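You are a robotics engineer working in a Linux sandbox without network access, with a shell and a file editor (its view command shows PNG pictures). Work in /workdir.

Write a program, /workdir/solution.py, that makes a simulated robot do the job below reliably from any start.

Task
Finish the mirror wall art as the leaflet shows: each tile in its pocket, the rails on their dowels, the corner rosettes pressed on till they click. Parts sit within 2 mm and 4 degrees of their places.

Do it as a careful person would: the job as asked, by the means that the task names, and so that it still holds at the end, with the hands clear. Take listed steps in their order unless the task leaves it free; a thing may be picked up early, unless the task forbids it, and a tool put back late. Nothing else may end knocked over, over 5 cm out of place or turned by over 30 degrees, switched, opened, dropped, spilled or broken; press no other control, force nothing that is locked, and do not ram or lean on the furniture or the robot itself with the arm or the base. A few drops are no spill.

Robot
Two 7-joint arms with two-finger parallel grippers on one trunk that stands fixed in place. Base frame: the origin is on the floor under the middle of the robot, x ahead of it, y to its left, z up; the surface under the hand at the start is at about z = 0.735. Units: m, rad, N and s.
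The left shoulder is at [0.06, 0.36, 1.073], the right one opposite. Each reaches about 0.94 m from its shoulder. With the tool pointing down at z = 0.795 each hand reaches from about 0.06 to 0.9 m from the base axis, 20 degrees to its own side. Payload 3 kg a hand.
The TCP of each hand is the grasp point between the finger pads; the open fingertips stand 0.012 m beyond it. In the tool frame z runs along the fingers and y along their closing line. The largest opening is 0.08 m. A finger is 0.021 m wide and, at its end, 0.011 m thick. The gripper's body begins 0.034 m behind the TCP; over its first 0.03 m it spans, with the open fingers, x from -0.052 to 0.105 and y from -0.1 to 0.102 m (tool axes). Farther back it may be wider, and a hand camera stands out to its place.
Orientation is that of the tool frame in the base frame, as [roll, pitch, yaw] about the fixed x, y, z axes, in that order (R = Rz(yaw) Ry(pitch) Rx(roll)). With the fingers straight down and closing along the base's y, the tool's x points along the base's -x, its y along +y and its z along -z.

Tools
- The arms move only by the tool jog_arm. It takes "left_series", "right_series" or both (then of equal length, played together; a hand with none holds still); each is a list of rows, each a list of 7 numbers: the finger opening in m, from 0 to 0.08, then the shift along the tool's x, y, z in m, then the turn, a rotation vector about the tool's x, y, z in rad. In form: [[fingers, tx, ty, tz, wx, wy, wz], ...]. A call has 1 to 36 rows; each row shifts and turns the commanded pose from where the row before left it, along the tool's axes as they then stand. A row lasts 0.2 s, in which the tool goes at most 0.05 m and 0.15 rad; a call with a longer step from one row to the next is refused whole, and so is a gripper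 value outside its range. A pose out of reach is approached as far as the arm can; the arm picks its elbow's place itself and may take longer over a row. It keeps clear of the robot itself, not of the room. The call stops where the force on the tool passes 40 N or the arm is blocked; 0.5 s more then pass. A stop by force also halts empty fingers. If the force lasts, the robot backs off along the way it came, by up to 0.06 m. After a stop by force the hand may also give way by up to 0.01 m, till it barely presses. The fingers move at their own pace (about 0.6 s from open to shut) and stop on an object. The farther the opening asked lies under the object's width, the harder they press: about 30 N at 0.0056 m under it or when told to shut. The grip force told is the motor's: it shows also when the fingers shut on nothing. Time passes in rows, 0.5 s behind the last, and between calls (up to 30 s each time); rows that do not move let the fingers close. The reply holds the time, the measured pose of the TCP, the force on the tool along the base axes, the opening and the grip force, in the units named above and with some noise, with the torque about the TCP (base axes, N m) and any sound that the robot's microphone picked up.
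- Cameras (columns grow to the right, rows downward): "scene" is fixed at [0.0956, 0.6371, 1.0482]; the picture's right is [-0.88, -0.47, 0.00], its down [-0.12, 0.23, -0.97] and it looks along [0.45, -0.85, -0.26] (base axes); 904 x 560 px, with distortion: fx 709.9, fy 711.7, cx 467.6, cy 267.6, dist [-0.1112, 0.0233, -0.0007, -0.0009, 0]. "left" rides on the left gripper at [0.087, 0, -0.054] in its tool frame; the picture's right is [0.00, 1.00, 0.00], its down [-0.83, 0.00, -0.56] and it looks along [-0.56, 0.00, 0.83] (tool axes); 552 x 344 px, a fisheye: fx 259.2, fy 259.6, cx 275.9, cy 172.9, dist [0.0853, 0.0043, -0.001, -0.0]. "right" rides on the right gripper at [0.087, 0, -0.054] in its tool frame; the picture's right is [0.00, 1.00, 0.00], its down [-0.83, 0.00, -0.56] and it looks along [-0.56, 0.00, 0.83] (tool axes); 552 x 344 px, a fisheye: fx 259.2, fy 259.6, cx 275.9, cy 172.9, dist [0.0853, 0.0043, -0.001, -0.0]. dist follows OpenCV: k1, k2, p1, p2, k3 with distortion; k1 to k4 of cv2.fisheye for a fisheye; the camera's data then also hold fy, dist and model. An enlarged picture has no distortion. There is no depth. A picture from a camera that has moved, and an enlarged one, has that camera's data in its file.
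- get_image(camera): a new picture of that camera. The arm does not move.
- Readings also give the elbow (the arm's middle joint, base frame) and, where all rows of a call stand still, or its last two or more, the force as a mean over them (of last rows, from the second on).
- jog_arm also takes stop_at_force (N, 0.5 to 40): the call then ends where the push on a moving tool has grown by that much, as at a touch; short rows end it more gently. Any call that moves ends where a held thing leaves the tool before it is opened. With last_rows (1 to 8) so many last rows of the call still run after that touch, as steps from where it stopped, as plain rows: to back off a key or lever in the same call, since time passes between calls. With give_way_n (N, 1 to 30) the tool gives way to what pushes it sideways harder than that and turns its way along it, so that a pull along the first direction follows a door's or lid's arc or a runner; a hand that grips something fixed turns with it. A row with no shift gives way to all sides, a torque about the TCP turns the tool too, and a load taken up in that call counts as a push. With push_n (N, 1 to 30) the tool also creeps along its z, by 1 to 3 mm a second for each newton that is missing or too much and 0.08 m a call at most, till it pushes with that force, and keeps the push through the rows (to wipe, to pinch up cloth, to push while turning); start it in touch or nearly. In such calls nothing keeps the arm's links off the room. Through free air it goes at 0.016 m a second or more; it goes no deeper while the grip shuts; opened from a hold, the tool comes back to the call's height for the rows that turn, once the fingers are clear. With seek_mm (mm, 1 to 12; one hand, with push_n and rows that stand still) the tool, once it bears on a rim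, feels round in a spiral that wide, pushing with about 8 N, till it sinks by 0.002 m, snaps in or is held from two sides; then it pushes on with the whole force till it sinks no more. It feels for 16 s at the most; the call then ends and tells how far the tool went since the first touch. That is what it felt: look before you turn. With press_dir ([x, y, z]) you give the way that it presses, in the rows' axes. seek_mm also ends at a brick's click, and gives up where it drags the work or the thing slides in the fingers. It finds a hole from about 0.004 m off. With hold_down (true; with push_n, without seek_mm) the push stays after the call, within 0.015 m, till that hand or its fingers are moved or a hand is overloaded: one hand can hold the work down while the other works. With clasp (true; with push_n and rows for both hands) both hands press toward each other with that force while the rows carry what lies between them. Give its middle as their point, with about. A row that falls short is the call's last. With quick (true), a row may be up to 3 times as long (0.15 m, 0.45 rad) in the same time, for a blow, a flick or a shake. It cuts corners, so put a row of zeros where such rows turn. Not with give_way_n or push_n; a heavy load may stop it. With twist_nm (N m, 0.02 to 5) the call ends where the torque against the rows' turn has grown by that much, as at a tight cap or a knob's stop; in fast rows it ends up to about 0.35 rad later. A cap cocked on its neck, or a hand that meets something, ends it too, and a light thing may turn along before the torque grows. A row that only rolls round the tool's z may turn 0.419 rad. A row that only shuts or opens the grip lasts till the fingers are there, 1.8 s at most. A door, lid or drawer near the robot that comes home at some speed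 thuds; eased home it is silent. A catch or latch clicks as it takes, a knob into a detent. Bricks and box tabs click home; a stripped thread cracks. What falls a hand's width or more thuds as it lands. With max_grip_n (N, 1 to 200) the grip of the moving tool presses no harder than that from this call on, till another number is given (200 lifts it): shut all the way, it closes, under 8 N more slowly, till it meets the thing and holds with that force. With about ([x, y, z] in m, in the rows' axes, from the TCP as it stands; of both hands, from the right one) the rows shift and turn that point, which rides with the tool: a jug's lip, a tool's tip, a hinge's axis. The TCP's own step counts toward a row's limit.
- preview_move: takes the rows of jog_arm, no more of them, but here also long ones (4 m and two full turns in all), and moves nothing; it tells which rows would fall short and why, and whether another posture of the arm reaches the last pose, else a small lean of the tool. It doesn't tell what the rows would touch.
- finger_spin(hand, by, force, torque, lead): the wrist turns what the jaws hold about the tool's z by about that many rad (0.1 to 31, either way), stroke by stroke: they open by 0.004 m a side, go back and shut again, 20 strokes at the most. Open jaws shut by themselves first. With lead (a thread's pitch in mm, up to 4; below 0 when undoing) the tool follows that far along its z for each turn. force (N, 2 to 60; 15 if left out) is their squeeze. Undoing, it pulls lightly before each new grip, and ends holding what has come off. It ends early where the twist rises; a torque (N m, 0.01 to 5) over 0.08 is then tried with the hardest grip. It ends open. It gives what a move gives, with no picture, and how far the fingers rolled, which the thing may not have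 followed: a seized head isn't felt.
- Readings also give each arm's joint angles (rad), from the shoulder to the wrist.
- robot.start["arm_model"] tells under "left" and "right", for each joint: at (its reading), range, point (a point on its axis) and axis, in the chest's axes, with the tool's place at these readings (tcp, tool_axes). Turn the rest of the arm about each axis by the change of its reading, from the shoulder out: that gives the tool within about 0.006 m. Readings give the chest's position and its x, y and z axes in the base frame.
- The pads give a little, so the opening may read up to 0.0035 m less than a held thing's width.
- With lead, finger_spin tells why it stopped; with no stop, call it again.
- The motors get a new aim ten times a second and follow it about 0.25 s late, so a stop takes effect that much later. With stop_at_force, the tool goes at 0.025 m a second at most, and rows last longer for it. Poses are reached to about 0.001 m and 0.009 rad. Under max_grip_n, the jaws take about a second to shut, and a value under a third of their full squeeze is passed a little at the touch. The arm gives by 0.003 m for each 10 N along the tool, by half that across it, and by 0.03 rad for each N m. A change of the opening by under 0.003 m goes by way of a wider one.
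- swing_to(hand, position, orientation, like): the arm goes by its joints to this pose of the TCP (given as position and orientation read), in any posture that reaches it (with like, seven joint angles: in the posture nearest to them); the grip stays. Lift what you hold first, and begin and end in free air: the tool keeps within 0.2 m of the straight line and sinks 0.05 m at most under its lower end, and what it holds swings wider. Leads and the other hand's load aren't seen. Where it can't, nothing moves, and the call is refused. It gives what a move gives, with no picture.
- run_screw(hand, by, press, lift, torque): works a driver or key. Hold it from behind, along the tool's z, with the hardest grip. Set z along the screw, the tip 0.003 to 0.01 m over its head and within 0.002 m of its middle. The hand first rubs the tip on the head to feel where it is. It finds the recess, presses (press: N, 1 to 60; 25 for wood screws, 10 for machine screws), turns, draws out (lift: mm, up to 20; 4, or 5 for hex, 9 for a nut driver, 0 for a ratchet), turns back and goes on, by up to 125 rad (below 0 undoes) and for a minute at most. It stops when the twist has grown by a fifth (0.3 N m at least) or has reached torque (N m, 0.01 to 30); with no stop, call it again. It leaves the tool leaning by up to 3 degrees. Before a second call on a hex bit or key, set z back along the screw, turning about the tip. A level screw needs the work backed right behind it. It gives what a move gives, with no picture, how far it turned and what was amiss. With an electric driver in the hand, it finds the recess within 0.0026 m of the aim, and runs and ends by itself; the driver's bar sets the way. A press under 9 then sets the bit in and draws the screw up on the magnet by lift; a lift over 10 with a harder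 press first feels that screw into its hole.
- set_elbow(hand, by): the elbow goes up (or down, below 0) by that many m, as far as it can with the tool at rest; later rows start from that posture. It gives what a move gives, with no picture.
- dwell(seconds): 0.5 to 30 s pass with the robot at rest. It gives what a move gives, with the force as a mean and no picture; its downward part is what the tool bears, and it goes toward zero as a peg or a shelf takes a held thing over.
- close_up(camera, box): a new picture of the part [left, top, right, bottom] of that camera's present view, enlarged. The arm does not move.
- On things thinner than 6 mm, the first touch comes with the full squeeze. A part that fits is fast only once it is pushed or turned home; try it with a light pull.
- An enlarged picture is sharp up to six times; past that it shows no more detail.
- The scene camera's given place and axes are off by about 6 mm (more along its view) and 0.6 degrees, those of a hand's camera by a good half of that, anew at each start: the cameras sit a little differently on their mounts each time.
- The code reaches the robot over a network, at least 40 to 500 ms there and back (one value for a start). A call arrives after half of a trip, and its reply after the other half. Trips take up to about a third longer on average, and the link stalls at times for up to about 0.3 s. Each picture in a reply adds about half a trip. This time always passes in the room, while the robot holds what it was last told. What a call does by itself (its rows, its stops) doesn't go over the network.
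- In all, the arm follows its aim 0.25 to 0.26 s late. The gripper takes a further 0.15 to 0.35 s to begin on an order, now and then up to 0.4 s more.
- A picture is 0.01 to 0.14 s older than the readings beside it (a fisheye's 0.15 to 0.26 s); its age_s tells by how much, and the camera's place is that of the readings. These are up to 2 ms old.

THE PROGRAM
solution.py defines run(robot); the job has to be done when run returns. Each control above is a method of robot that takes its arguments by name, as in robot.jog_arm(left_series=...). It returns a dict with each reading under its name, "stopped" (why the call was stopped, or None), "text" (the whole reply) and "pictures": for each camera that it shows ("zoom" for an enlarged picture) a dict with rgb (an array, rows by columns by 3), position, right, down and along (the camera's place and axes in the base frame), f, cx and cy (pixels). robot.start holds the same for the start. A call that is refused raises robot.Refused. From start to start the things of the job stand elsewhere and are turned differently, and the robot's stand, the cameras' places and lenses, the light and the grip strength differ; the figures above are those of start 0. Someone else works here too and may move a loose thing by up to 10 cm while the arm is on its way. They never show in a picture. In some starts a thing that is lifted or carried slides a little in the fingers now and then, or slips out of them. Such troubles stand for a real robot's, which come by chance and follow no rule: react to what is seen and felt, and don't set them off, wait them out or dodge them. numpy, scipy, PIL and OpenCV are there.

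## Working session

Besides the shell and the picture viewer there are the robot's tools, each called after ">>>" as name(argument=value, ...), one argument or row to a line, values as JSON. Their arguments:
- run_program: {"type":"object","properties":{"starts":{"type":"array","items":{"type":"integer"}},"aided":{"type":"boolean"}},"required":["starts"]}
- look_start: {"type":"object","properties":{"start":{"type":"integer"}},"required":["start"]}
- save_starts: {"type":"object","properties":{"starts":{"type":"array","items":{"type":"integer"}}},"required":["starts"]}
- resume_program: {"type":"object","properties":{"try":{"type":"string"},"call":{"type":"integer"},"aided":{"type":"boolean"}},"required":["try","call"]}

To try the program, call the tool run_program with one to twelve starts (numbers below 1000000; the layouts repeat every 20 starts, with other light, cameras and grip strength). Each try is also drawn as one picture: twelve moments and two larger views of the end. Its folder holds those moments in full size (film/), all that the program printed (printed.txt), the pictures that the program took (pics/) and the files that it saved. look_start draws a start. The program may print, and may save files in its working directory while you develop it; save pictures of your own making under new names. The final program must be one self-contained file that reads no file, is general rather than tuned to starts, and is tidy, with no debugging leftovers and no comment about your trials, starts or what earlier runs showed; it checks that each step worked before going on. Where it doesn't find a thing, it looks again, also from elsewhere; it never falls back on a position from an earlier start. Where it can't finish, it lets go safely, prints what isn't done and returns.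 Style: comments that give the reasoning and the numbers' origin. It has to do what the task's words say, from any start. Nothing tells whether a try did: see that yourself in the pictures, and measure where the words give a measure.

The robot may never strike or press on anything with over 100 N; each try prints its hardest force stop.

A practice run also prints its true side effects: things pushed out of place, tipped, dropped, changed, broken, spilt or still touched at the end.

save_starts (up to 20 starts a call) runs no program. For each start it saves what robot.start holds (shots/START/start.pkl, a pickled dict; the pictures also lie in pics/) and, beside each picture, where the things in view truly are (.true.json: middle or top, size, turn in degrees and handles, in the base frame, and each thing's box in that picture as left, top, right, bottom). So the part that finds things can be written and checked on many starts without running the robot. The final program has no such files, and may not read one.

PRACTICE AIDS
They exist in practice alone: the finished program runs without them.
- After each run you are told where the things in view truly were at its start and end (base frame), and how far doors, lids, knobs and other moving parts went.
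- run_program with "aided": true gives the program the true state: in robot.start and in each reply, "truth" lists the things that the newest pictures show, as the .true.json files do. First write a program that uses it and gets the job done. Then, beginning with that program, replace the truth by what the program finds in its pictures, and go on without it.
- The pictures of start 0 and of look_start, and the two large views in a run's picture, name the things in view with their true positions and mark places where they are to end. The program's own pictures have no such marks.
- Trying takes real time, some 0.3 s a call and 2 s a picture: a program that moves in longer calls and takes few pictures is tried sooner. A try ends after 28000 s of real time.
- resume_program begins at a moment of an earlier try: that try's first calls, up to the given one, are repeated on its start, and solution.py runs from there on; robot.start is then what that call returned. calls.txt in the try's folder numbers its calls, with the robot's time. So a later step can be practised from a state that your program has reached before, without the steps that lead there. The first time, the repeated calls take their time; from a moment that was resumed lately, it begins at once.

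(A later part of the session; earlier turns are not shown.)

>>> run_program(
  starts=[24,18],
  aided=true,
)

```text
start 24: the program ran to its end; ended at 558 s after 237 calls; force stops 0; side effects: none; picture: runs/021_start24/film.png
truly, at the start (base frame, m): painted art panel middle [0.355, -0.243, 0.745], turned -87.0 degrees; gold mirror tile middle [0.607, 0.153, 0.742], turned 65.0 degrees; black mirror tile middle [0.513, -0.06, 0.742], turned -76.0 degrees; silver mirror tile middle [0.479, 0.216, 0.742], turned -27.0 degrees; silver mirror tile middle [0.29, 0.064, 0.742], turned 80.0 degrees; gold mirror tile middle [0.285, -0.013, 0.742], turned -89.0 degrees; silver mirror tile middle [0.417, 0.018, 0.742], turned -55.0 degrees; black mirror tile middle [0.347, 0.188, 0.742], turned -111.0 degrees; black mirror tile middle [0.505, 0.152, 0.742], turned 35.0 degrees; silver mirror tile middle [0.429, 0.164, 0.742], turned -9.0 degrees; gold mirror tile middle [0.349, -0.006, 0.742], turned -88.0 degrees; long frame rail middle [0.361, -0.434, 0.746], turned 3.0 degrees; long frame rail middle [0.422, -0.508, 0.746], turned -1.0 degrees; short frame rail middle [0.312, -0.623, 0.746], turned 3.0 degrees; short frame rail middle [0.428, -0.563, 0.746], turned 5.0 degrees; corner rosette middle [0.578, -0.104, 0.754], turned -129.0 degrees
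truly, at the end (base frame, m): painted art panel middle [0.355, -0.243, 0.745], turned -87.0 degrees; gold mirror tile middle [0.607, 0.153, 0.742], turned 65.0 degrees; black mirror tile middle [0.513, -0.06, 0.742], turned -76.0 degrees; silver mirror tile middle [0.479, 0.216, 0.742], turned -27.0 degrees; silver mirror tile middle [0.29, 0.064, 0.742], turned 80.0 degrees; gold mirror tile middle [0.285, -0.013, 0.742], turned -89.0 degrees; silver mirror tile middle [0.417, 0.018, 0.742], turned -55.0 degrees; black mirror tile middle [0.347, 0.188, 0.742], turned -111.0 degrees; black mirror tile middle [0.505, 0.152, 0.742], turned 35.0 degrees; silver mirror tile middle [0.429, 0.164, 0.742], turned -9.0 degrees; gold mirror tile middle [0.349, -0.006, 0.742], turned -88.0 degrees; long frame rail middle [0.45, -0.238, 0.755], turned 93.0 degrees; long frame rail middle [0.422, -0.497, 0.746], turned 0.0 degrees; short frame rail middle [0.312, -0.623, 0.746], turned 3.0 degrees; short frame rail middle [0.428, -0.563, 0.746], turned 5.0 degrees; corner rosette middle [0.578, -0.104, 0.754], turned -129.0 degrees
Looking again: the long rail has slipped out of the hand.
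Looking again: the right arm finds no posture.
Looking again: the right arm finds no posture.
Looking again: the right arm finds no posture.
Looking again: the right arm finds no posture.
Looking again: the right arm finds no posture.
Not done: long rail, short rail, short rail, rosette, rosette, rosette, rosette

start 18: the program ran to its end; ended at 495 s after 254 calls; force stops 0; side effects: none; picture: runs/021_start18/film.png
truly, at the start (base frame, m): painted art panel middle [0.349, -0.23, 0.745], turned -91.0 degrees; gold mirror tile middle [0.385, 0.195, 0.742], turned 52.0 degrees; black mirror tile middle [0.452, 0.121, 0.742], turned -7.0 degrees; silver mirror tile middle [0.269, 0.075, 0.742], turned -98.0 degrees; silver mirror tile middle [0.328, 0.086, 0.742], turned 154.0 degrees; gold mirror tile middle [0.543, 0.054, 0.742], turned -108.0 degrees; silver mirror tile middle [0.669, -0.026, 0.742], turned 16.0 degrees; black mirror tile middle [0.471, 0.026, 0.742], turned 75.0 degrees; black mirror tile middle [0.323, 0.226, 0.742], turned -70.0 degrees; silver mirror tile middle [0.624, 0.148, 0.742], turned 129.0 degrees; gold mirror tile middle [0.399, -0.03, 0.742], turned -19.0 degrees; long frame rail middle [0.388, -0.421, 0.746], turned -5.0 degrees; long frame rail middle [0.382, -0.475, 0.746], turned 0.0 degrees; short frame rail middle [0.376, -0.622, 0.746], turned -3.0 degrees; short frame rail middle [0.323, -0.54, 0.746], turned -15.0 degrees; corner rosette middle [0.577, -0.079, 0.754], turned 140.0 degrees
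truly, at the end (base frame, m): painted art panel middle [0.349, -0.23, 0.745], turned -91.0 degrees; gold mirror tile middle [0.385, 0.195, 0.742], turned 52.0 degrees; black mirror tile middle [0.452, 0.121, 0.742], turned -7.0 degrees; silver mirror tile middle [0.269, 0.075, 0.742], turned -98.0 degrees; silver mirror tile middle [0.328, 0.086, 0.742], turned 154.0 degrees; gold mirror tile middle [0.543, 0.054, 0.742], turned -108.0 degrees; silver mirror tile middle [0.669, -0.026, 0.742], turned 16.0 degrees; black mirror tile middle [0.471, 0.026, 0.742], turned 75.0 degrees; black mirror tile middle [0.323, 0.226, 0.742], turned -70.0 degrees; silver mirror tile middle [0.624, 0.148, 0.742], turned 129.0 degrees; gold mirror tile middle [0.399, -0.03, 0.742], turned -19.0 degrees; long frame rail middle [0.445, -0.231, 0.755], turned 89.0 degrees; long frame rail middle [0.383, -0.471, 0.746], turned 1.0 degrees; short frame rail middle [0.376, -0.622, 0.746], turned -3.0 degrees; short frame rail middle [0.323, -0.54, 0.746], turned -15.0 degrees; corner rosette middle [0.577, -0.079, 0.754], turned 140.0 degrees
Looking again: the right arm finds no posture.
Looking again: the right arm finds no posture.
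Looking again: the right arm finds no posture.
Looking again: the right arm finds no posture.
Looking again: the right arm finds no posture.
Looking again: the right arm finds no posture.
Not done: long rail, short rail, short rail, rosette, rosette, rosette, rosette
```

```bash
cd /workdir; ls; wc -l src/*.py dev/trace.py; ls runs | tail -20
```

```text
dev
pics
runs
shots
solution.py
src
start0
  146 src/a_geom.py
  101 src/b_kit.py
  209 src/c_vision.py
  228 src/d_survey.py
  226 src/e_arm.py
  181 src/f_plan.py
  372 src/g_job.py
  115 dev/trace.py
 1578 total
011_start33
011_start34
011_start35
011_start36
012_start22
012_start26
013_start22
014_start22
014_start25
015_start22
016_start22
016_start24
017_start22
017_start24
018_start22
019_start22
019_start24
020_start24
021_start18
021_start24
```

```bash
cd /workdir; cat src/e_arm.py
```

```text
# ---------------------------------------------------------------- the arms

OPEN, TIP = 0.08, 12 * MM                          # widest opening; fingertips beyond the TCP
DOWN = np.diag([-1.0, 1.0, -1.0])                  # fingers down, camera toward the robot
# The hand in the tool's frame, from the robot's description and the pictures of it.
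HAND = [block((-0.025, 0.025), ys, (-0.105, -0.034)) for ys in ((-0.104, 0), (0, 0.104))] + [
    block((-0.052, 0), (-0.017, 0.017), (-0.08, -0.043)),                       # box opposite the camera
    Solid([(x, y, z) for y in (-0.016, 0.016)                                   # camera and its bracket
           for x, z in ((0.106, -0.066), (0.091, -0.046), (0.084, -0.081), (0.02, -0.055), (0.02, -0.105))]),
    block((-0.044, 0.044), (-0.09, 0.044), (-0.16, -0.105)),                    # flange
    column(ring(circle(0.07, 8), 0), -0.28, -0.16),                             # wrist
]


class Trouble(Exception):
    """A step did not go as planned, so the table has to be looked at anew."""


def hand_solids(tool, opening):
    return [solid.at(tool) for solid in HAND + finger_solids(opening)]


def hand_pose(position, yaw, lean=(0, 0, 0)):
    """The tool pointing down, turned by yaw, then leaned by a level rotation vector."""
    return frame(position, turn(lean) @ turn(UP * yaw) @ DOWN)


def raised(pose):
    """Swings begin and end no lower than this: 6 cm under the hand's load are then free."""
    return shifted(pose, UP * max(0.0, TABLE + 0.125 - pose[2, 3]))


def toward(bearing, angle):
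    """The lean that points the fingers along a bearing."""
    return np.cross(heading(bearing), UP) * angle


def yaw_and_lean(pose):
    axis = np.cross(pose[:3, 2], UP)
    lean = axis / np.sinc(np.arccos(np.clip(-pose[2, 2], -1, 1)) / np.pi)
    return yaw_of(turn(-lean) @ pose[:3, :3] @ DOWN), lean


def camera_pose(target, distance, yaw, pitch):
    """The tool's pose at which its camera looks at a point from a distance; at pitch 0.6, straight down."""
    pose = hand_pose((0, 0, 0), yaw, toward(yaw + np.pi, pitch))
    return shifted(pose, target - carry(pose @ MOUNT, (0, 0, distance)))


def clearance(solids, obstacles, enough):
    """The least gap between two sets of solids, counted up to enough."""
    least, (lows, highs) = enough, np.array([other.box for other in obstacles]).swapaxes(0, 1)
    for solid in solids:
        for near in np.flatnonzero(np.maximum(lows - solid.box[1], solid.box[0] - highs).max(1) < least):
            least = min(least, solid.gap(obstacles[near]))
    return least


class Arm:
    """One arm: its newest readings, its moves, its camera, and the thing that it holds."""

    def __init__(self, robot, side):
        self.robot, self.side = robot, side
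        model = robot.start["arm_model"][side]
        self.shoulder = np.add(model["point"][0], robot.start["chest position"])
        # The last joint turns the tool about its z; this is its range, counted as a yaw from above.
        self.yaws = np.sort(np.array(model["range"][6]) * np.sign(model["axis"][6][2]))
        self.mount, self.grip = MOUNT, OPEN
        self.load = self.held = None               # the thing in the hand, and its pose in the tool's frame
        self.clicked = False
        self.read(robot.start)
        self.lens = robot.start["pictures"][side]
        # A picture's own pose is steadier than a reading, but may sit a little off from it.
        self.offset = self.position - self.tool_of(self.lens)[:3, 3]

    def read(self, reply):
        self.pose = frame(reply[self.side + "_position"],
                          Rotation.from_euler("xyz", reply[self.side + "_orientation"]).as_matrix())
        self.opening = reply[self.side + "_grip_width"]
        self.joints = reply[self.side + "_joint angles"]
        self.clicked |= "snap" in str(reply.get("heard"))

    @property
    def position(self):
        return self.pose[:3, 3]

    def bearing(self, point):
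        return np.arctan2(*(point - self.shoulder)[1::-1])

    def wrist_yaw(self, pose):
        """The tool's yaw as the last joint has it, counted through that joint's range."""
        return wrap(yaw_and_lean(pose)[0] - self.bearing(pose[:3, 3]) - self.yaws.mean()) + self.yaws.mean()

    def stretch(self, pose, aside=0.0):
        """The distance from the shoulder to the point where the wrist's joints meet.

        By the arm's model that point is 0.207 m behind the TCP and 0.088 m to its side: toward the
        shoulder, or turned aside from there. The arm spans 0.213 m when folded and 0.719 m when stretched.
        """
        back = self.shoulder - carry(pose, (0, 0, -0.207))
        along = back @ pose[:3, 2]
        across = np.sqrt(back @ back - along ** 2)
        return np.linalg.norm([along, across - 0.088 * np.cos(aside), 0.088 * np.sin(aside)])

    def cramped(self, pose):
        """Whether a pose, or the way down to it, is so near the shoulder that the wrist has to turn aside."""
        return self.stretch(raised(pose)) < 0.215

    def strain(self, pose):
        """0 for a pose that is easily reached, 1 and more for one that is out of reach.

        The elbow's swing, which the arm chooses itself, uses up to 0.5 rad of the last joint's range.
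        """
        spare = np.abs(self.yaws - self.wrist_yaw(pose)).min()
        near = 0.6 + (self.stretch(raised(pose), 1.9) < 0.215) if self.cramped(pose) else 0.0
        return max(near, 1 - (0.707 - self.stretch(pose)) / 0.03, 1 - (spare - 0.1) / 0.6)

    def roomy(self, pose):
        """The pose high above this one and far enough from the shoulder for a straight wrist."""
        place = self.shoulder + 0.35 * heading(self.bearing(pose[:3, 3]))
        return raised(frame((*place[:2], pose[2, 3]), pose[:3, :3]))

    def between(self, start, goal, step=0.045, swing=0.14):
        """Poses on the straight way to a goal, turning the way that the last joint allows."""
        (yaw, lean), (goal_yaw, goal_lean) = yaw_and_lean(start), yaw_and_lean(goal)
        by = wrap(goal_yaw - yaw)
        if abs(by) > 0.2:
            by += 2 * np.pi * np.round((self.wrist_yaw(goal) - self.wrist_yaw(start) - by) / (2 * np.pi))
        way = goal[:3, 3] - start[:3, 3]
        count = int(max(np.linalg.norm(way) / step, (abs(by) + np.linalg.norm(goal_lean - lean)) / swing)) + 1
        return [hand_pose(start[:3, 3] + way * share, yaw + by * share, lean + (goal_lean - lean) * share)
                for share in np.arange(1, count + 1) / count]

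    def rows(self, goals, step=0.045, swing=0.14):
        """The rows that lead from the present pose through the goals."""
        poses = [self.pose]
        for goal in goals:
            poses += self.between(poses[-1], goal, step, swing)
        steps = [inverse(a) @ b for a, b in zip(poses, poses[1:])]
        return [[float(value) for value in (self.grip, *by[:3, 3], *turn_of(by))] for by in steps]

    def can_follow(self, goals):
        """Asks the robot, which moves nothing for it. Cramped poses are swung to, so any posture will do there."""
        def shortfall(way):
            reply = self.robot.preview_move(**{self.side + "_series": self.rows(way, 0.3, 1.0)})
            return reply.get(self.side + " hand would fall short", "")

        try:
            if shortfall([self.roomy(goal) if self.cramped(goal) else goal for goal in goals]):
                return False
            return all(not text or "another posture" in text for text in
                       (shortfall([goal]) for goal in goals if self.cramped(goal) and goal[2, 3] < TABLE + 0.05))
        except self.robot.Refused:
            return False

    def heed(self, reply, may_stop=False):
        """Takes in a move's reply; returns whether it was stopped. A stop that was not asked for is trouble."""
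        self.read(reply)
        if self.load and self.opening < self.load.shape.width - 6 * MM:         # the pads give 3.5 mm at most
            name, self.load = self.load.shape.name, None
            raise Trouble(f"the {name} has slipped out of the hand")
        if reply["stopped"] and not may_stop:
            raise Trouble(f"the {self.side} arm {reply['stopped']}")
        return bool(reply["stopped"])

    def jog(self, rows, **options):
        """Plays rows, 36 to a call; returns whether a touch has stopped them."""
        return any(self.heed(self.robot.jog_arm(**{self.side + "_series": rows[first:first + 36]}, **options),
                             "stop_at_force" in options) for first in range(0, len(rows), 36))

    def move(self, *goals, step=0.045, rest=2):
        """Goes through the goals. The arm runs 0.25 s late: a row of rest keeps it from cutting a corner."""
        self.jog(self.rows([goal for goal in goals for _ in range(2)] + [goals[-1]] * (rest - 1), step))

    def lower(self, depth, force, step=1 * MM):
        """Goes straight down, slowly; returns whether a touch ended it."""
        return self.jog(self.rows([shifted(self.pose, -UP * depth)], step), stop_at_force=force)

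    def settle(self, goal):
        """The arm takes its aim in steps of 1 mm and 0.009 rad, so half a diagonal of that is the best to ask for."""
        for _ in range(4):
            error = inverse(self.pose) @ goal
            if np.linalg.norm(error[:2, 3]) < 0.7 * MM and abs(error[2, 3]) < 0.8 * MM and abs(turn_of(error)[2]) < 0.006:
                return
            self.move(goal, rest=1)
        if np.linalg.norm(goal[:3, 3] - self.position) > 4 * MM:
            raise Trouble(f"the {self.side} arm falls short")

    def swing(self, goal):
        """Goes by the joints into the posture with the elbow on top. The hand strays by a few cm on the way."""
        last, bearing = -self.wrist_yaw(goal), self.bearing(goal[:3, 3])
        like = [bearing, 0.0, 0.0, 2.5, 0.0, 0.7, last]
        if self.cramped(goal):                     # solved on the arm's model; the last joint turns toward its middle
            side = np.sign(-self.yaws.mean() - last)
            like = [bearing + 0.4 * side, 0.35, -0.4 * side, 2.9, -1.9 * side, -0.25, last + 1.6 * side]
        angles = Rotation.from_matrix(goal[:3, :3]).as_euler("xyz")
        try:
            self.heed(self.robot.swing_to(hand=self.side, position=goal[:3, 3].tolist(), orientation=angles.tolist(),
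                                          like=[float(angle) for angle in like]))
        except self.robot.Refused:
            raise Trouble(f"the {self.side} arm finds no posture") from None

    def fingers(self, opening):
        self.grip = float(np.clip(opening, 0, OPEN))
        self.jog(self.rows([self.pose] * 3))

    @staticmethod
    def tool_of(picture):
        axes = turn(turn_of(np.column_stack([picture[key] for key in ("right", "down", "along")])))
        return frame(picture["position"], axes) @ inverse(MOUNT)

    def look(self, points=None):
        """An enlarged picture that holds these points, or the widest that is of use."""
        lens, box = self.lens, (126, 0, 426, 290)
        if points is not None:
            seen = carry(inverse(self.pose @ self.mount), points)
            out = np.hypot(seen[:, 0], seen[:, 1]) + 1e-9
            angle = np.arctan2(out, seen[:, 2])
            radius = angle * np.polyval([*lens["dist"][3::-1], 1], angle ** 2)
            pixels = (lens["cx"], lens["cy"]) + lens["f"] * seen[:, :2] * (radius / out)[:, None]
            size = np.array(lens["rgb"].shape[1::-1]) - 1
            box = (*(pixels.min(0) - 2).clip(0, size - 20), *(pixels.max(0) + 2).clip(20, size))
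        picture = self.robot.close_up(camera=self.side, box=[int(edge) for edge in box])["pictures"]["zoom"]
        return View(picture, shifted(self.tool_of(picture), self.offset), self.mount, self.opening)
```

```bash
cd /workdir; cat src/g_job.py
```

```text
# ---------------------------------------------------------------- the job

PARKING = {"left": (0.40, 0.45, 1.2), "right": (0.42, -0.3, 1.15)}     # high up, each on its own side
PANEL_FOUND = 0.58                                 # the panel matches by 0.65 to 0.95, a wrong pose by 0.55 at most


def around(pose, half_x, half_y, z=0.0):
    """The corners of a patch to take a picture of."""
    return carry(pose, ring(rectangle(half_x, half_y), z))


class Job(Bench):
    """The right hand sets all parts; the left only fetches what lies out of the right's reach."""

    def __init__(self, robot):
        super().__init__()
        self.left, self.right = Arm(robot, "left"), Arm(robot, "right")
        self.working, self.surveys = self.left, 0

    # ---- getting about

    def turn_to(self, arm):
        """One arm works at a time; the other keeps out of its way."""
        if arm is not self.working:
            self.park(self.working)
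            self.working = arm

    def travel(self, arm, goal, rest=2):
        self.turn_to(arm)
        if self.room is None:                      # nothing is known yet, but the hands start high above it all
            return arm.move(goal, rest=rest)
        load = [arm.load.shape.hull.at(arm.held)] if arm.load else []
        if arm.cramped(arm.pose) or (abs(arm.joints[4]) > 1.3 and arm.stretch(arm.pose) < 0.26):
            arm.move(raised(arm.pose), rest=1)
            arm.swing(arm.roomy(arm.pose))
        if arm.cramped(goal):
            arm.move(*self.route(arm, arm.pose, arm.roomy(goal), load, arm.load), rest=1)
            arm.swing(raised(goal))
            return arm.move(goal, rest=rest)
        arm.move(*self.route(arm, arm.pose, goal, load, arm.load), rest=rest)

    def park(self, arm):
        """Over many moves the upper arm twists, which would at last throw the elbow against the wall."""
        self.travel(arm, hand_pose(PARKING[arm.side], 0))
        if abs(arm.joints[2]) > 0.3:
            arm.swing(arm.pose)

    def look_at(self, arm, pose, radius, skip=0, yaw=None):
        """A picture of the patch round a pose; with skip, from another place than before."""
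        poses = list(itertools.islice(self.vantages(arm, pose[:3, 3], radius, yaw), skip + 1))
        if not poses:
            raise Trouble("there is no place to look from")
        arm.grip = OPEN
        self.travel(arm, poses[skip % len(poses)], rest=3)
        return arm.look(carry(pose, ring(circle(radius, 8), 0.01)))

    # ---- finding things

    def survey(self):
        """Looks over the whole table from six places, a little others each time, and finds all that is on it."""
        arm, views = self.right, []
        arm.grip, off = OPEN, 0.025 * heading(2.4 * self.surveys) * bool(self.surveys)
        self.surveys += 1
        for x, pitch, ys in ((0.52, 0.1, (-0.41, -0.16, 0.14)), (0.38, 0.38, (0.14, -0.16, -0.41))):
            for y in ys:
                pose = hand_pose((0, 0, 0), 0, toward(np.pi, pitch))
                self.travel(arm, shifted(pose, off + (x, y, 1.16) - carry(pose, MOUNT[:3, 3])), rest=3)
                views.append(arm.look())
        self.room = Room(views)
        known, self.panel = self.panel, self.room.panel_guess()
        self.room.find_leaflets(self.panel)
        self.find_panel([self.panel, self.panel @ flat(0, 0, np.pi, 0)] + ([] if known is None else [known]))
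        if arm.mount is MOUNT:
            self.calibrate(arm, ((1.57, 0.1, 0.26), (0, 0.1, 0.22), (0, 0.55, 0.3), (-1.3, 0.45, 0.26)), 1.0)
            for view in views:
                view.mount = arm.mount
            self.room = Room(views)
        self.room.find_leaflets(self.panel)
        self.things = find_things(views, self.room, panel_with(self.filled), self.panel, self.wanted())

    def wanted(self):
        return [shape for shape in SHAPES if any(seat.shape is shape and seat not in self.filled for seat in SEATS)]

    def find_panel(self, guesses):
        """Its outline is the same when turned by a half; only the pockets tell which way round it lies."""
        for skip in range(3):
            view = self.look_at(self.right, self.panel, 0.17, skip, yaw=0.0)
            spread = sliding(0.01, 0.05, 0.01, 0.02) if self.right.mount is MOUNT else sliding(0.01, 0.05)
            pose, match = max((fit_pose(view, panel_with(self.filled), guess, spread, sliding(0.015, 0.04, 1.6 * spread[2]))
                               for guess in guesses), key=lambda fit: fit[1])
            if match > PANEL_FOUND:
                self.panel = flat(*pose[:2, 3], yaw_of(pose))
                return
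        raise Trouble("the panel is not found")

    def calibrate(self, arm, angles, doubt):
        """Finds how the camera really sits on the hand, from views of the panel at several yaws and pitches."""
        sightings, model, arm.grip = [], panel_with(self.filled), OPEN
        for yaw, pitch, distance in angles:
            self.travel(arm, camera_pose(self.panel[:3, 3] + UP * 0.02, distance, yaw, pitch), rest=4)
            view = arm.look(around(self.panel, 0.135, 0.1, 0.02))
            pose, match = fit_pose(view, model, self.panel, sliding(0.01, 0.05, 0.01, 0.02), sliding(0.015, 0.03, 0.016))
            if match > PANEL_FOUND:
                sightings.append((view, pose))
        mount, panel, error = calibrate(sightings, self.panel, doubt)
        if len(sightings) < len(angles) - 1 or error > 0.6:        # good views agree within 0.2 pixels
            raise Trouble(f"the {arm.side} camera's views of the panel do not agree")
        arm.mount, self.panel = mount, panel

    def track_panel(self, view, covers=()):
        """The panel is light and slides under a part that is led in, so each picture of it corrects its pose."""
        pose, match = fit_pose(view, panel_with(self.filled), self.panel, sliding(2 * MM, 0.01), sliding(4 * MM, 0.015),
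                               view.fingers() + list(covers))
        if match < PANEL_FOUND:
            raise Trouble("the panel has moved")
        self.panel = pose

    def inspect(self, thing):
        """Settles by a close look what a thing is and where it stands."""
        rail = thing.shape is not None and thing.shape.kind == "rail"
        shapes = [shape for shape in self.wanted() if (shape.kind == "rail") == rail]
        spot = thing.pose[:3, 3] if thing.match > GOOD else np.array([*thing.spot[:2], TABLE])
        view = self.look_at(self.right, frame(spot), 0.14 if rail else 0.06, thing.looks)
        guesses = identify(view, shapes, spot, *((0.028, yaw_of(thing.pose), 0.12) if rail else (0.014,)))
        thing.looks += 1
        if guesses and guesses[0][0] > GOOD:
            thing.guesses, (thing.match, thing.shape, pose) = guesses, guesses[0]
            thing.stands_at(pose)
            thing.settled = len(guesses) < 2 or thing.match > guesses[1][0] + 0.05 or thing.looks > 2
        elif thing.looks > 1 and thing.match > GOOD + 0.1:
            raise Trouble(f"the {thing.shape.name} has been moved")
        elif thing.looks > 1:
            thing.guesses, thing.shape, thing.settled = [], None, True

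    def choose(self, shapes):
        """A thing that has one of these shapes. Rails lie in a row toward the wall and go from its open end."""
        def promise(thing):
            if thing.settled:
                return thing.match * (thing.shape in shapes)
            return max([match - 2 * (thing.match - match) for match, shape, _ in thing.guesses if shape in shapes] + [0.01])

        def order(thing):
            return min(promise(thing), GOOD - 0.1) + 0.01 * (thing.spot[1] if shapes[0].kind == "rail" else promise(thing))

        while any(map(promise, self.things)):
            thing = max(filter(promise, self.things), key=order)
            if thing.settled:
                return thing
            self.inspect(thing)
        raise Trouble("no " + " or ".join(shape.name for shape in shapes) + " is found")

    # ---- handling

    def rehearse(self, arm, thing, ways):
        """The first of the best few ways that the arm can really follow."""
        for way in itertools.islice(ways, 5):
            pick, place = thing.pose @ way[1], way[3] @ way[1]
            if arm.can_follow([shifted(pick, UP * 0.06), pick, shifted(pick, UP * 0.06), shifted(place, UP * 0.04), place]):
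                return way
        return None

    def take(self, arm, thing, grip, opening):
        shape, arm.grip = thing.shape, opening
        self.travel(arm, shifted(thing.pose @ grip, UP * HOVER), rest=3)
        view = arm.look(around(thing.pose, min(shape.radius, 0.07) + 0.015, 0.045, 0.01))
        # From here a rail's ends are out of sight, so the close look's value along it stands.
        free = np.array([shape.kind != "rail", 1, 0, 0, 0, bool(shape.period) / shape.radius])
        pose, match = fit_pose(view, shape, thing.pose, 2 * MM * free, 4 * MM * free)
        if match < GOOD:
            raise Trouble(f"the {shape.name} has been moved")
        thing.stands_at(pose)
        arm.move(shifted(pose @ grip, UP * (HOVER - 8 * MM)))
        arm.settle(shifted(pose @ grip, UP * (HOVER - 8 * MM)))
        if arm.lower(HOVER - 8 * MM, 6, 3 * MM):
            raise Trouble(f"something is in the way of the fingers at the {shape.name}")
        arm.settle(pose @ grip)
        arm.fingers(0)
        if abs(arm.opening - shape.width + 1.5 * MM) > 2.5 * MM:   # the pads give about 1.5 mm
            raise Trouble(f"the fingers have missed the {shape.name}")
        # The fingers centre the part between them and square it; along them it stays where it stood.
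        arm.load, arm.held = thing, inverse(grip)
        arm.held[[0, 2], 3] = (inverse(arm.pose) @ pose)[[0, 2], 3]

    def look_in_hand(self, arm, touched=False):
        """A picture past the held part; corrects the part's pose if it has slid between the pads.

        One picture tells a slide along the fingers poorly from a slide across them, so the height
        is freed only if the part has clearly moved, and stays as it is if a touch has given it.
        """
        shape, view = arm.load.shape, arm.look()
        pose, along = view.tool @ arm.held, shape.name != "long rail"       # its ends are out of sight
        fit, match = fit_pose(view, shape, pose, [2 * MM * along, 0.2 * MM, 0, 0, 0, 0.003], [3 * MM * along, 0, 0, 0, 0, 0])
        if touched or apart(fit[:3, 3], pose[:3, 3]) > 0.8 * MM or match < 0.7:
            free = np.array([along, 0, not touched, 0, 15, 0])
            slid, better = fit_pose(view, shape, pose, 3 * MM * free + [0, 0.2 * MM, 0.5 * MM, 0, 0, 0.003], 8 * MM * free)
            fit = slid if better > match + 0.03 else fit
        arm.held = inverse(view.tool) @ fit
        return view

    def let_go(self, arm):
        """Opens by 2 mm a side, which is what the next row of tiles leaves, and rises."""
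        arm.load = None
        arm.fingers(arm.opening + 5.5 * MM)
        arm.move(shifted(arm.pose, UP * HOVER), step=0.015, rest=1)

    def set_down(self, arm, goal):
        """Stands the held thing on the table."""
        thing = arm.load
        self.travel(arm, shifted(goal @ inverse(arm.held), UP * 0.02), rest=3)
        self.look_in_hand(arm)
        arm.move(shifted(goal @ inverse(arm.held), UP * 8 * MM), step=5 * MM)
        arm.lower(14 * MM, 4)
        thing.stands_at(goal)
        thing.settled, thing.looks = False, 0
        self.let_go(arm)

    def drag(self, arm, thing, tool, opening, shift):
        arm.grip = opening
        self.travel(arm, shifted(tool, UP * 0.015))
        arm.settle(shifted(tool, UP * 0.015))
        if opening:
            arm.lower(0.015, 3)
            arm.jog(arm.rows([shifted(arm.pose, shift)], 4 * MM), stop_at_force=6)
            arm.move(shifted(arm.pose, -0.05 * shift), step=4 * MM, rest=1)       # off the rail, not to lift its edge
        elif arm.lower(0.02, 2) and abs(arm.position[2] - tool[2, 3]) < 4 * MM:
            # The arm's steps make the push waver by 3 N, so it takes about 10 N to keep a steady hold.
            start, down = arm.pose, [float(value) for value in -arm.pose[2, :3]]
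            arm.jog(arm.rows([start] * 4 + [shifted(start, shift)], 4 * MM), push_n=10, press_dir=down)
        else:
            raise Trouble(f"the fingers have missed the {thing.shape.name}")
        thing.stands_at(shifted(thing.pose, shift))
        thing.settled, thing.looks = False, 0
        arm.move(shifted(arm.pose, UP * 0.02), step=5 * MM)

    def bring_near(self, thing):
        """Moves a thing that can't go straight to its seat: by a grasp if there is one, else by a pull."""
        for arm in (self.right, self.left):
            self.turn_to(arm)
            way = self.rehearse(arm, thing, self.onto_table(arm, self.right, thing))
            if way:
                self.ready(arm)
                self.take(arm, thing, *way[1:3])
                return self.set_down(arm, way[3])
            for tool, opening, shift in itertools.islice(self.drags(arm, self.right, thing), 8):
                if arm.can_follow([shifted(tool, UP * 0.05), tool, shifted(tool, shift)]):
                    return self.drag(arm, thing, tool, opening, shift)
        raise Trouble(f"the {thing.shape.name} is out of the hands' reach")

    def ready(self, arm):
        if arm.mount is MOUNT:
            self.calibrate(arm, ((-1.2, 0.1, 0.3), (-0.7, 0.0, 0.26), (-1.2, -0.2, 0.24)), 0.2 * MM)

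    def insert(self, seat, goal):
        """Leads the held part into its seat and lets go. Its bevel takes up 2 mm; where that is not
        enough, the touch gives its true height, and a new picture then gives its place."""
        arm, shape, entry = self.right, seat.shape, ENTRY[seat.shape.kind]
        place, arm.clicked = inverse(self.panel) @ goal, False
        self.travel(arm, shifted(goal @ inverse(arm.held), UP * (entry + 10 * MM)), rest=3)
        view = self.look_in_hand(arm)
        self.track_panel(view, [shape.hull.at(view.tool @ arm.held)])
        for x, y in ((0, 0), (0, 0), (2, 0), (-2, 0), (0, 1.5), (0, -1.5), (4, 0), (-4, 0), (6.5, 0), (-6.5, 0)):
            goal = self.panel @ place
            above = goal @ flat(x * MM, y * MM, 0, entry + 2.5 * MM) @ inverse(arm.held)
            arm.move(above, step=5 * MM, rest=1)
            arm.settle(above)
            if self.push_home(seat, goal):
                return self.let_go(arm)
            # It rests on the rim, the dowels or the stud, sunk in by about half its bevel.
            rests = arm.pose @ arm.held
            arm.held = inverse(arm.pose) @ shifted(rests, UP * (goal[2, 3] + entry - 0.8 * MM - rests[2, 3]))
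            arm.move(shifted(arm.pose, UP * 8 * MM), step=4 * MM, rest=3)
            view = self.look_in_hand(arm, touched=True)
            self.track_panel(view, [shape.hull.at(view.tool @ arm.held)])
        raise Trouble(f"the {shape.name} does not go in")

    def push_home(self, seat, goal):
        """Lowers the held part with a light hand; returns whether it went in."""
        arm, entry = self.right, ENTRY[seat.shape.kind]

        def left():
            return (arm.pose @ arm.held)[2, 3] - goal[2, 3]

        # A bevel that leads the part aside may stop the first, lightest push.
        for force in (4, 7):
            if left() > 1.2 * MM:
                arm.lower(left() + (0.5 * MM if seat.shape.kind != "rosette" else 0), force)
        if seat.shape.kind == "rosette":           # it clicks at about 6 N, 1 mm above its seat
            for force in (12, 20, 30):
                if left() < entry / 2 and not arm.clicked:
                    arm.lower(left() + force * 0.3 * MM, force)
            return left() < entry / 2
        return left() < 0.4 * entry or self.sits(arm.look(), seat)

    def sits(self, view, seat):
        """Whether the picture shows the part in its seat. One that rides high looks shifted by nearly as much."""
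        shape, pose = seat.shape, self.panel @ seat.pose
        covers = view.fingers() + [solid.at(self.panel) for solid in panel_with(set(self.filled) - {seat}).solids]
        swing = bool(shape.period) / shape.radius
        fit, match = fit_pose(view, shape, pose, sliding(2 * MM, 2 * MM * swing), sliding(4 * MM, 3 * MM * swing), covers)
        return match > GOOD and np.linalg.norm(carry(fit, shape.corners) - carry(pose, shape.corners), axis=1).max() < 1.7 * MM

    def check(self, seat):
        """Looks at a seat, a rail's from the side, and presses on a part that is not yet down."""
        arm, shape = self.right, seat.shape
        for skip in range(3):
            pose = self.panel @ seat.pose
            yaw = wrap(2 * yaw_of(pose) + np.pi) / 2 if shape.kind == "rail" else yaw_and_lean(arm.pose)[0]
            view = self.look_at(arm, pose, max(0.09, shape.radius + 0.02), skip, yaw)
            self.track_panel(view, [shape.hull.at(pose)])
            if self.sits(view, seat):
                return True
        return False

    def mount_next(self, step):
        """Puts one more part of a step in place, or brings one nearer."""
        thing = self.choose([shape for shape in self.wanted() if any(seat.shape is shape and seat.step == step for seat in SEATS)])
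        way = self.rehearse(self.right, thing, self.onto_seats(self.right, thing, thing.pose))
        if not way:
            return self.bring_near(thing)
        _, grip, opening, goal, seat = way
        self.take(self.right, thing, grip, opening)
        self.insert(seat, goal)
        self.things.remove(thing)
        if not self.check(seat):
            raise Trouble(f"the {seat.shape.name} is not in its seat")
        self.filled.append(seat)

    def free_hands(self):
        """Stands what a hand holds back where it came from, and takes the hand up."""
        arm = self.working
        if arm.load:
            self.set_down(arm, arm.load.pose)
        if arm.position[2] < CRUISE + 0.03:
            arm.grip = max(arm.grip, arm.opening + 5.5 * MM) if arm.opening > 5 * MM else arm.grip
            arm.fingers(arm.grip)
            arm.move(shifted(arm.pose, UP * 0.05), step=0.01)

    def work(self):
        """Follows the leaflet step by step. After any trouble the table is surveyed anew."""
        known, setbacks = False, 0
        while len(self.filled) < len(SEATS) and setbacks < 12:
            try:
                if not known:
                    self.free_hands()
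                if abs(self.right.joints[2]) > 0.5:
                    self.park(self.right)
                if not known:
                    self.survey()
                    known = True
                done = len(self.filled)
                self.mount_next(min(seat.step for seat in SEATS if seat not in self.filled))
                setbacks = 0 if len(self.filled) > done else setbacks + 1
            except Trouble as trouble:
                print(f"Looking again: {trouble}.")
                known, setbacks = False, setbacks + 2


def run(robot):
    job = Job(robot)
    try:
        job.work()
    except robot.Refused as refusal:
        print("The robot refused a call:", refusal)
    try:
        job.free_hands()
        job.park(job.working)
    except (Trouble, robot.Refused) as trouble:
        print("While clearing the hands:", trouble)
    missing = [seat.shape.name for seat in SEATS if seat not in job.filled]
    print("Not done: " + ", ".join(missing) if missing else "The wall art is finished.")
```

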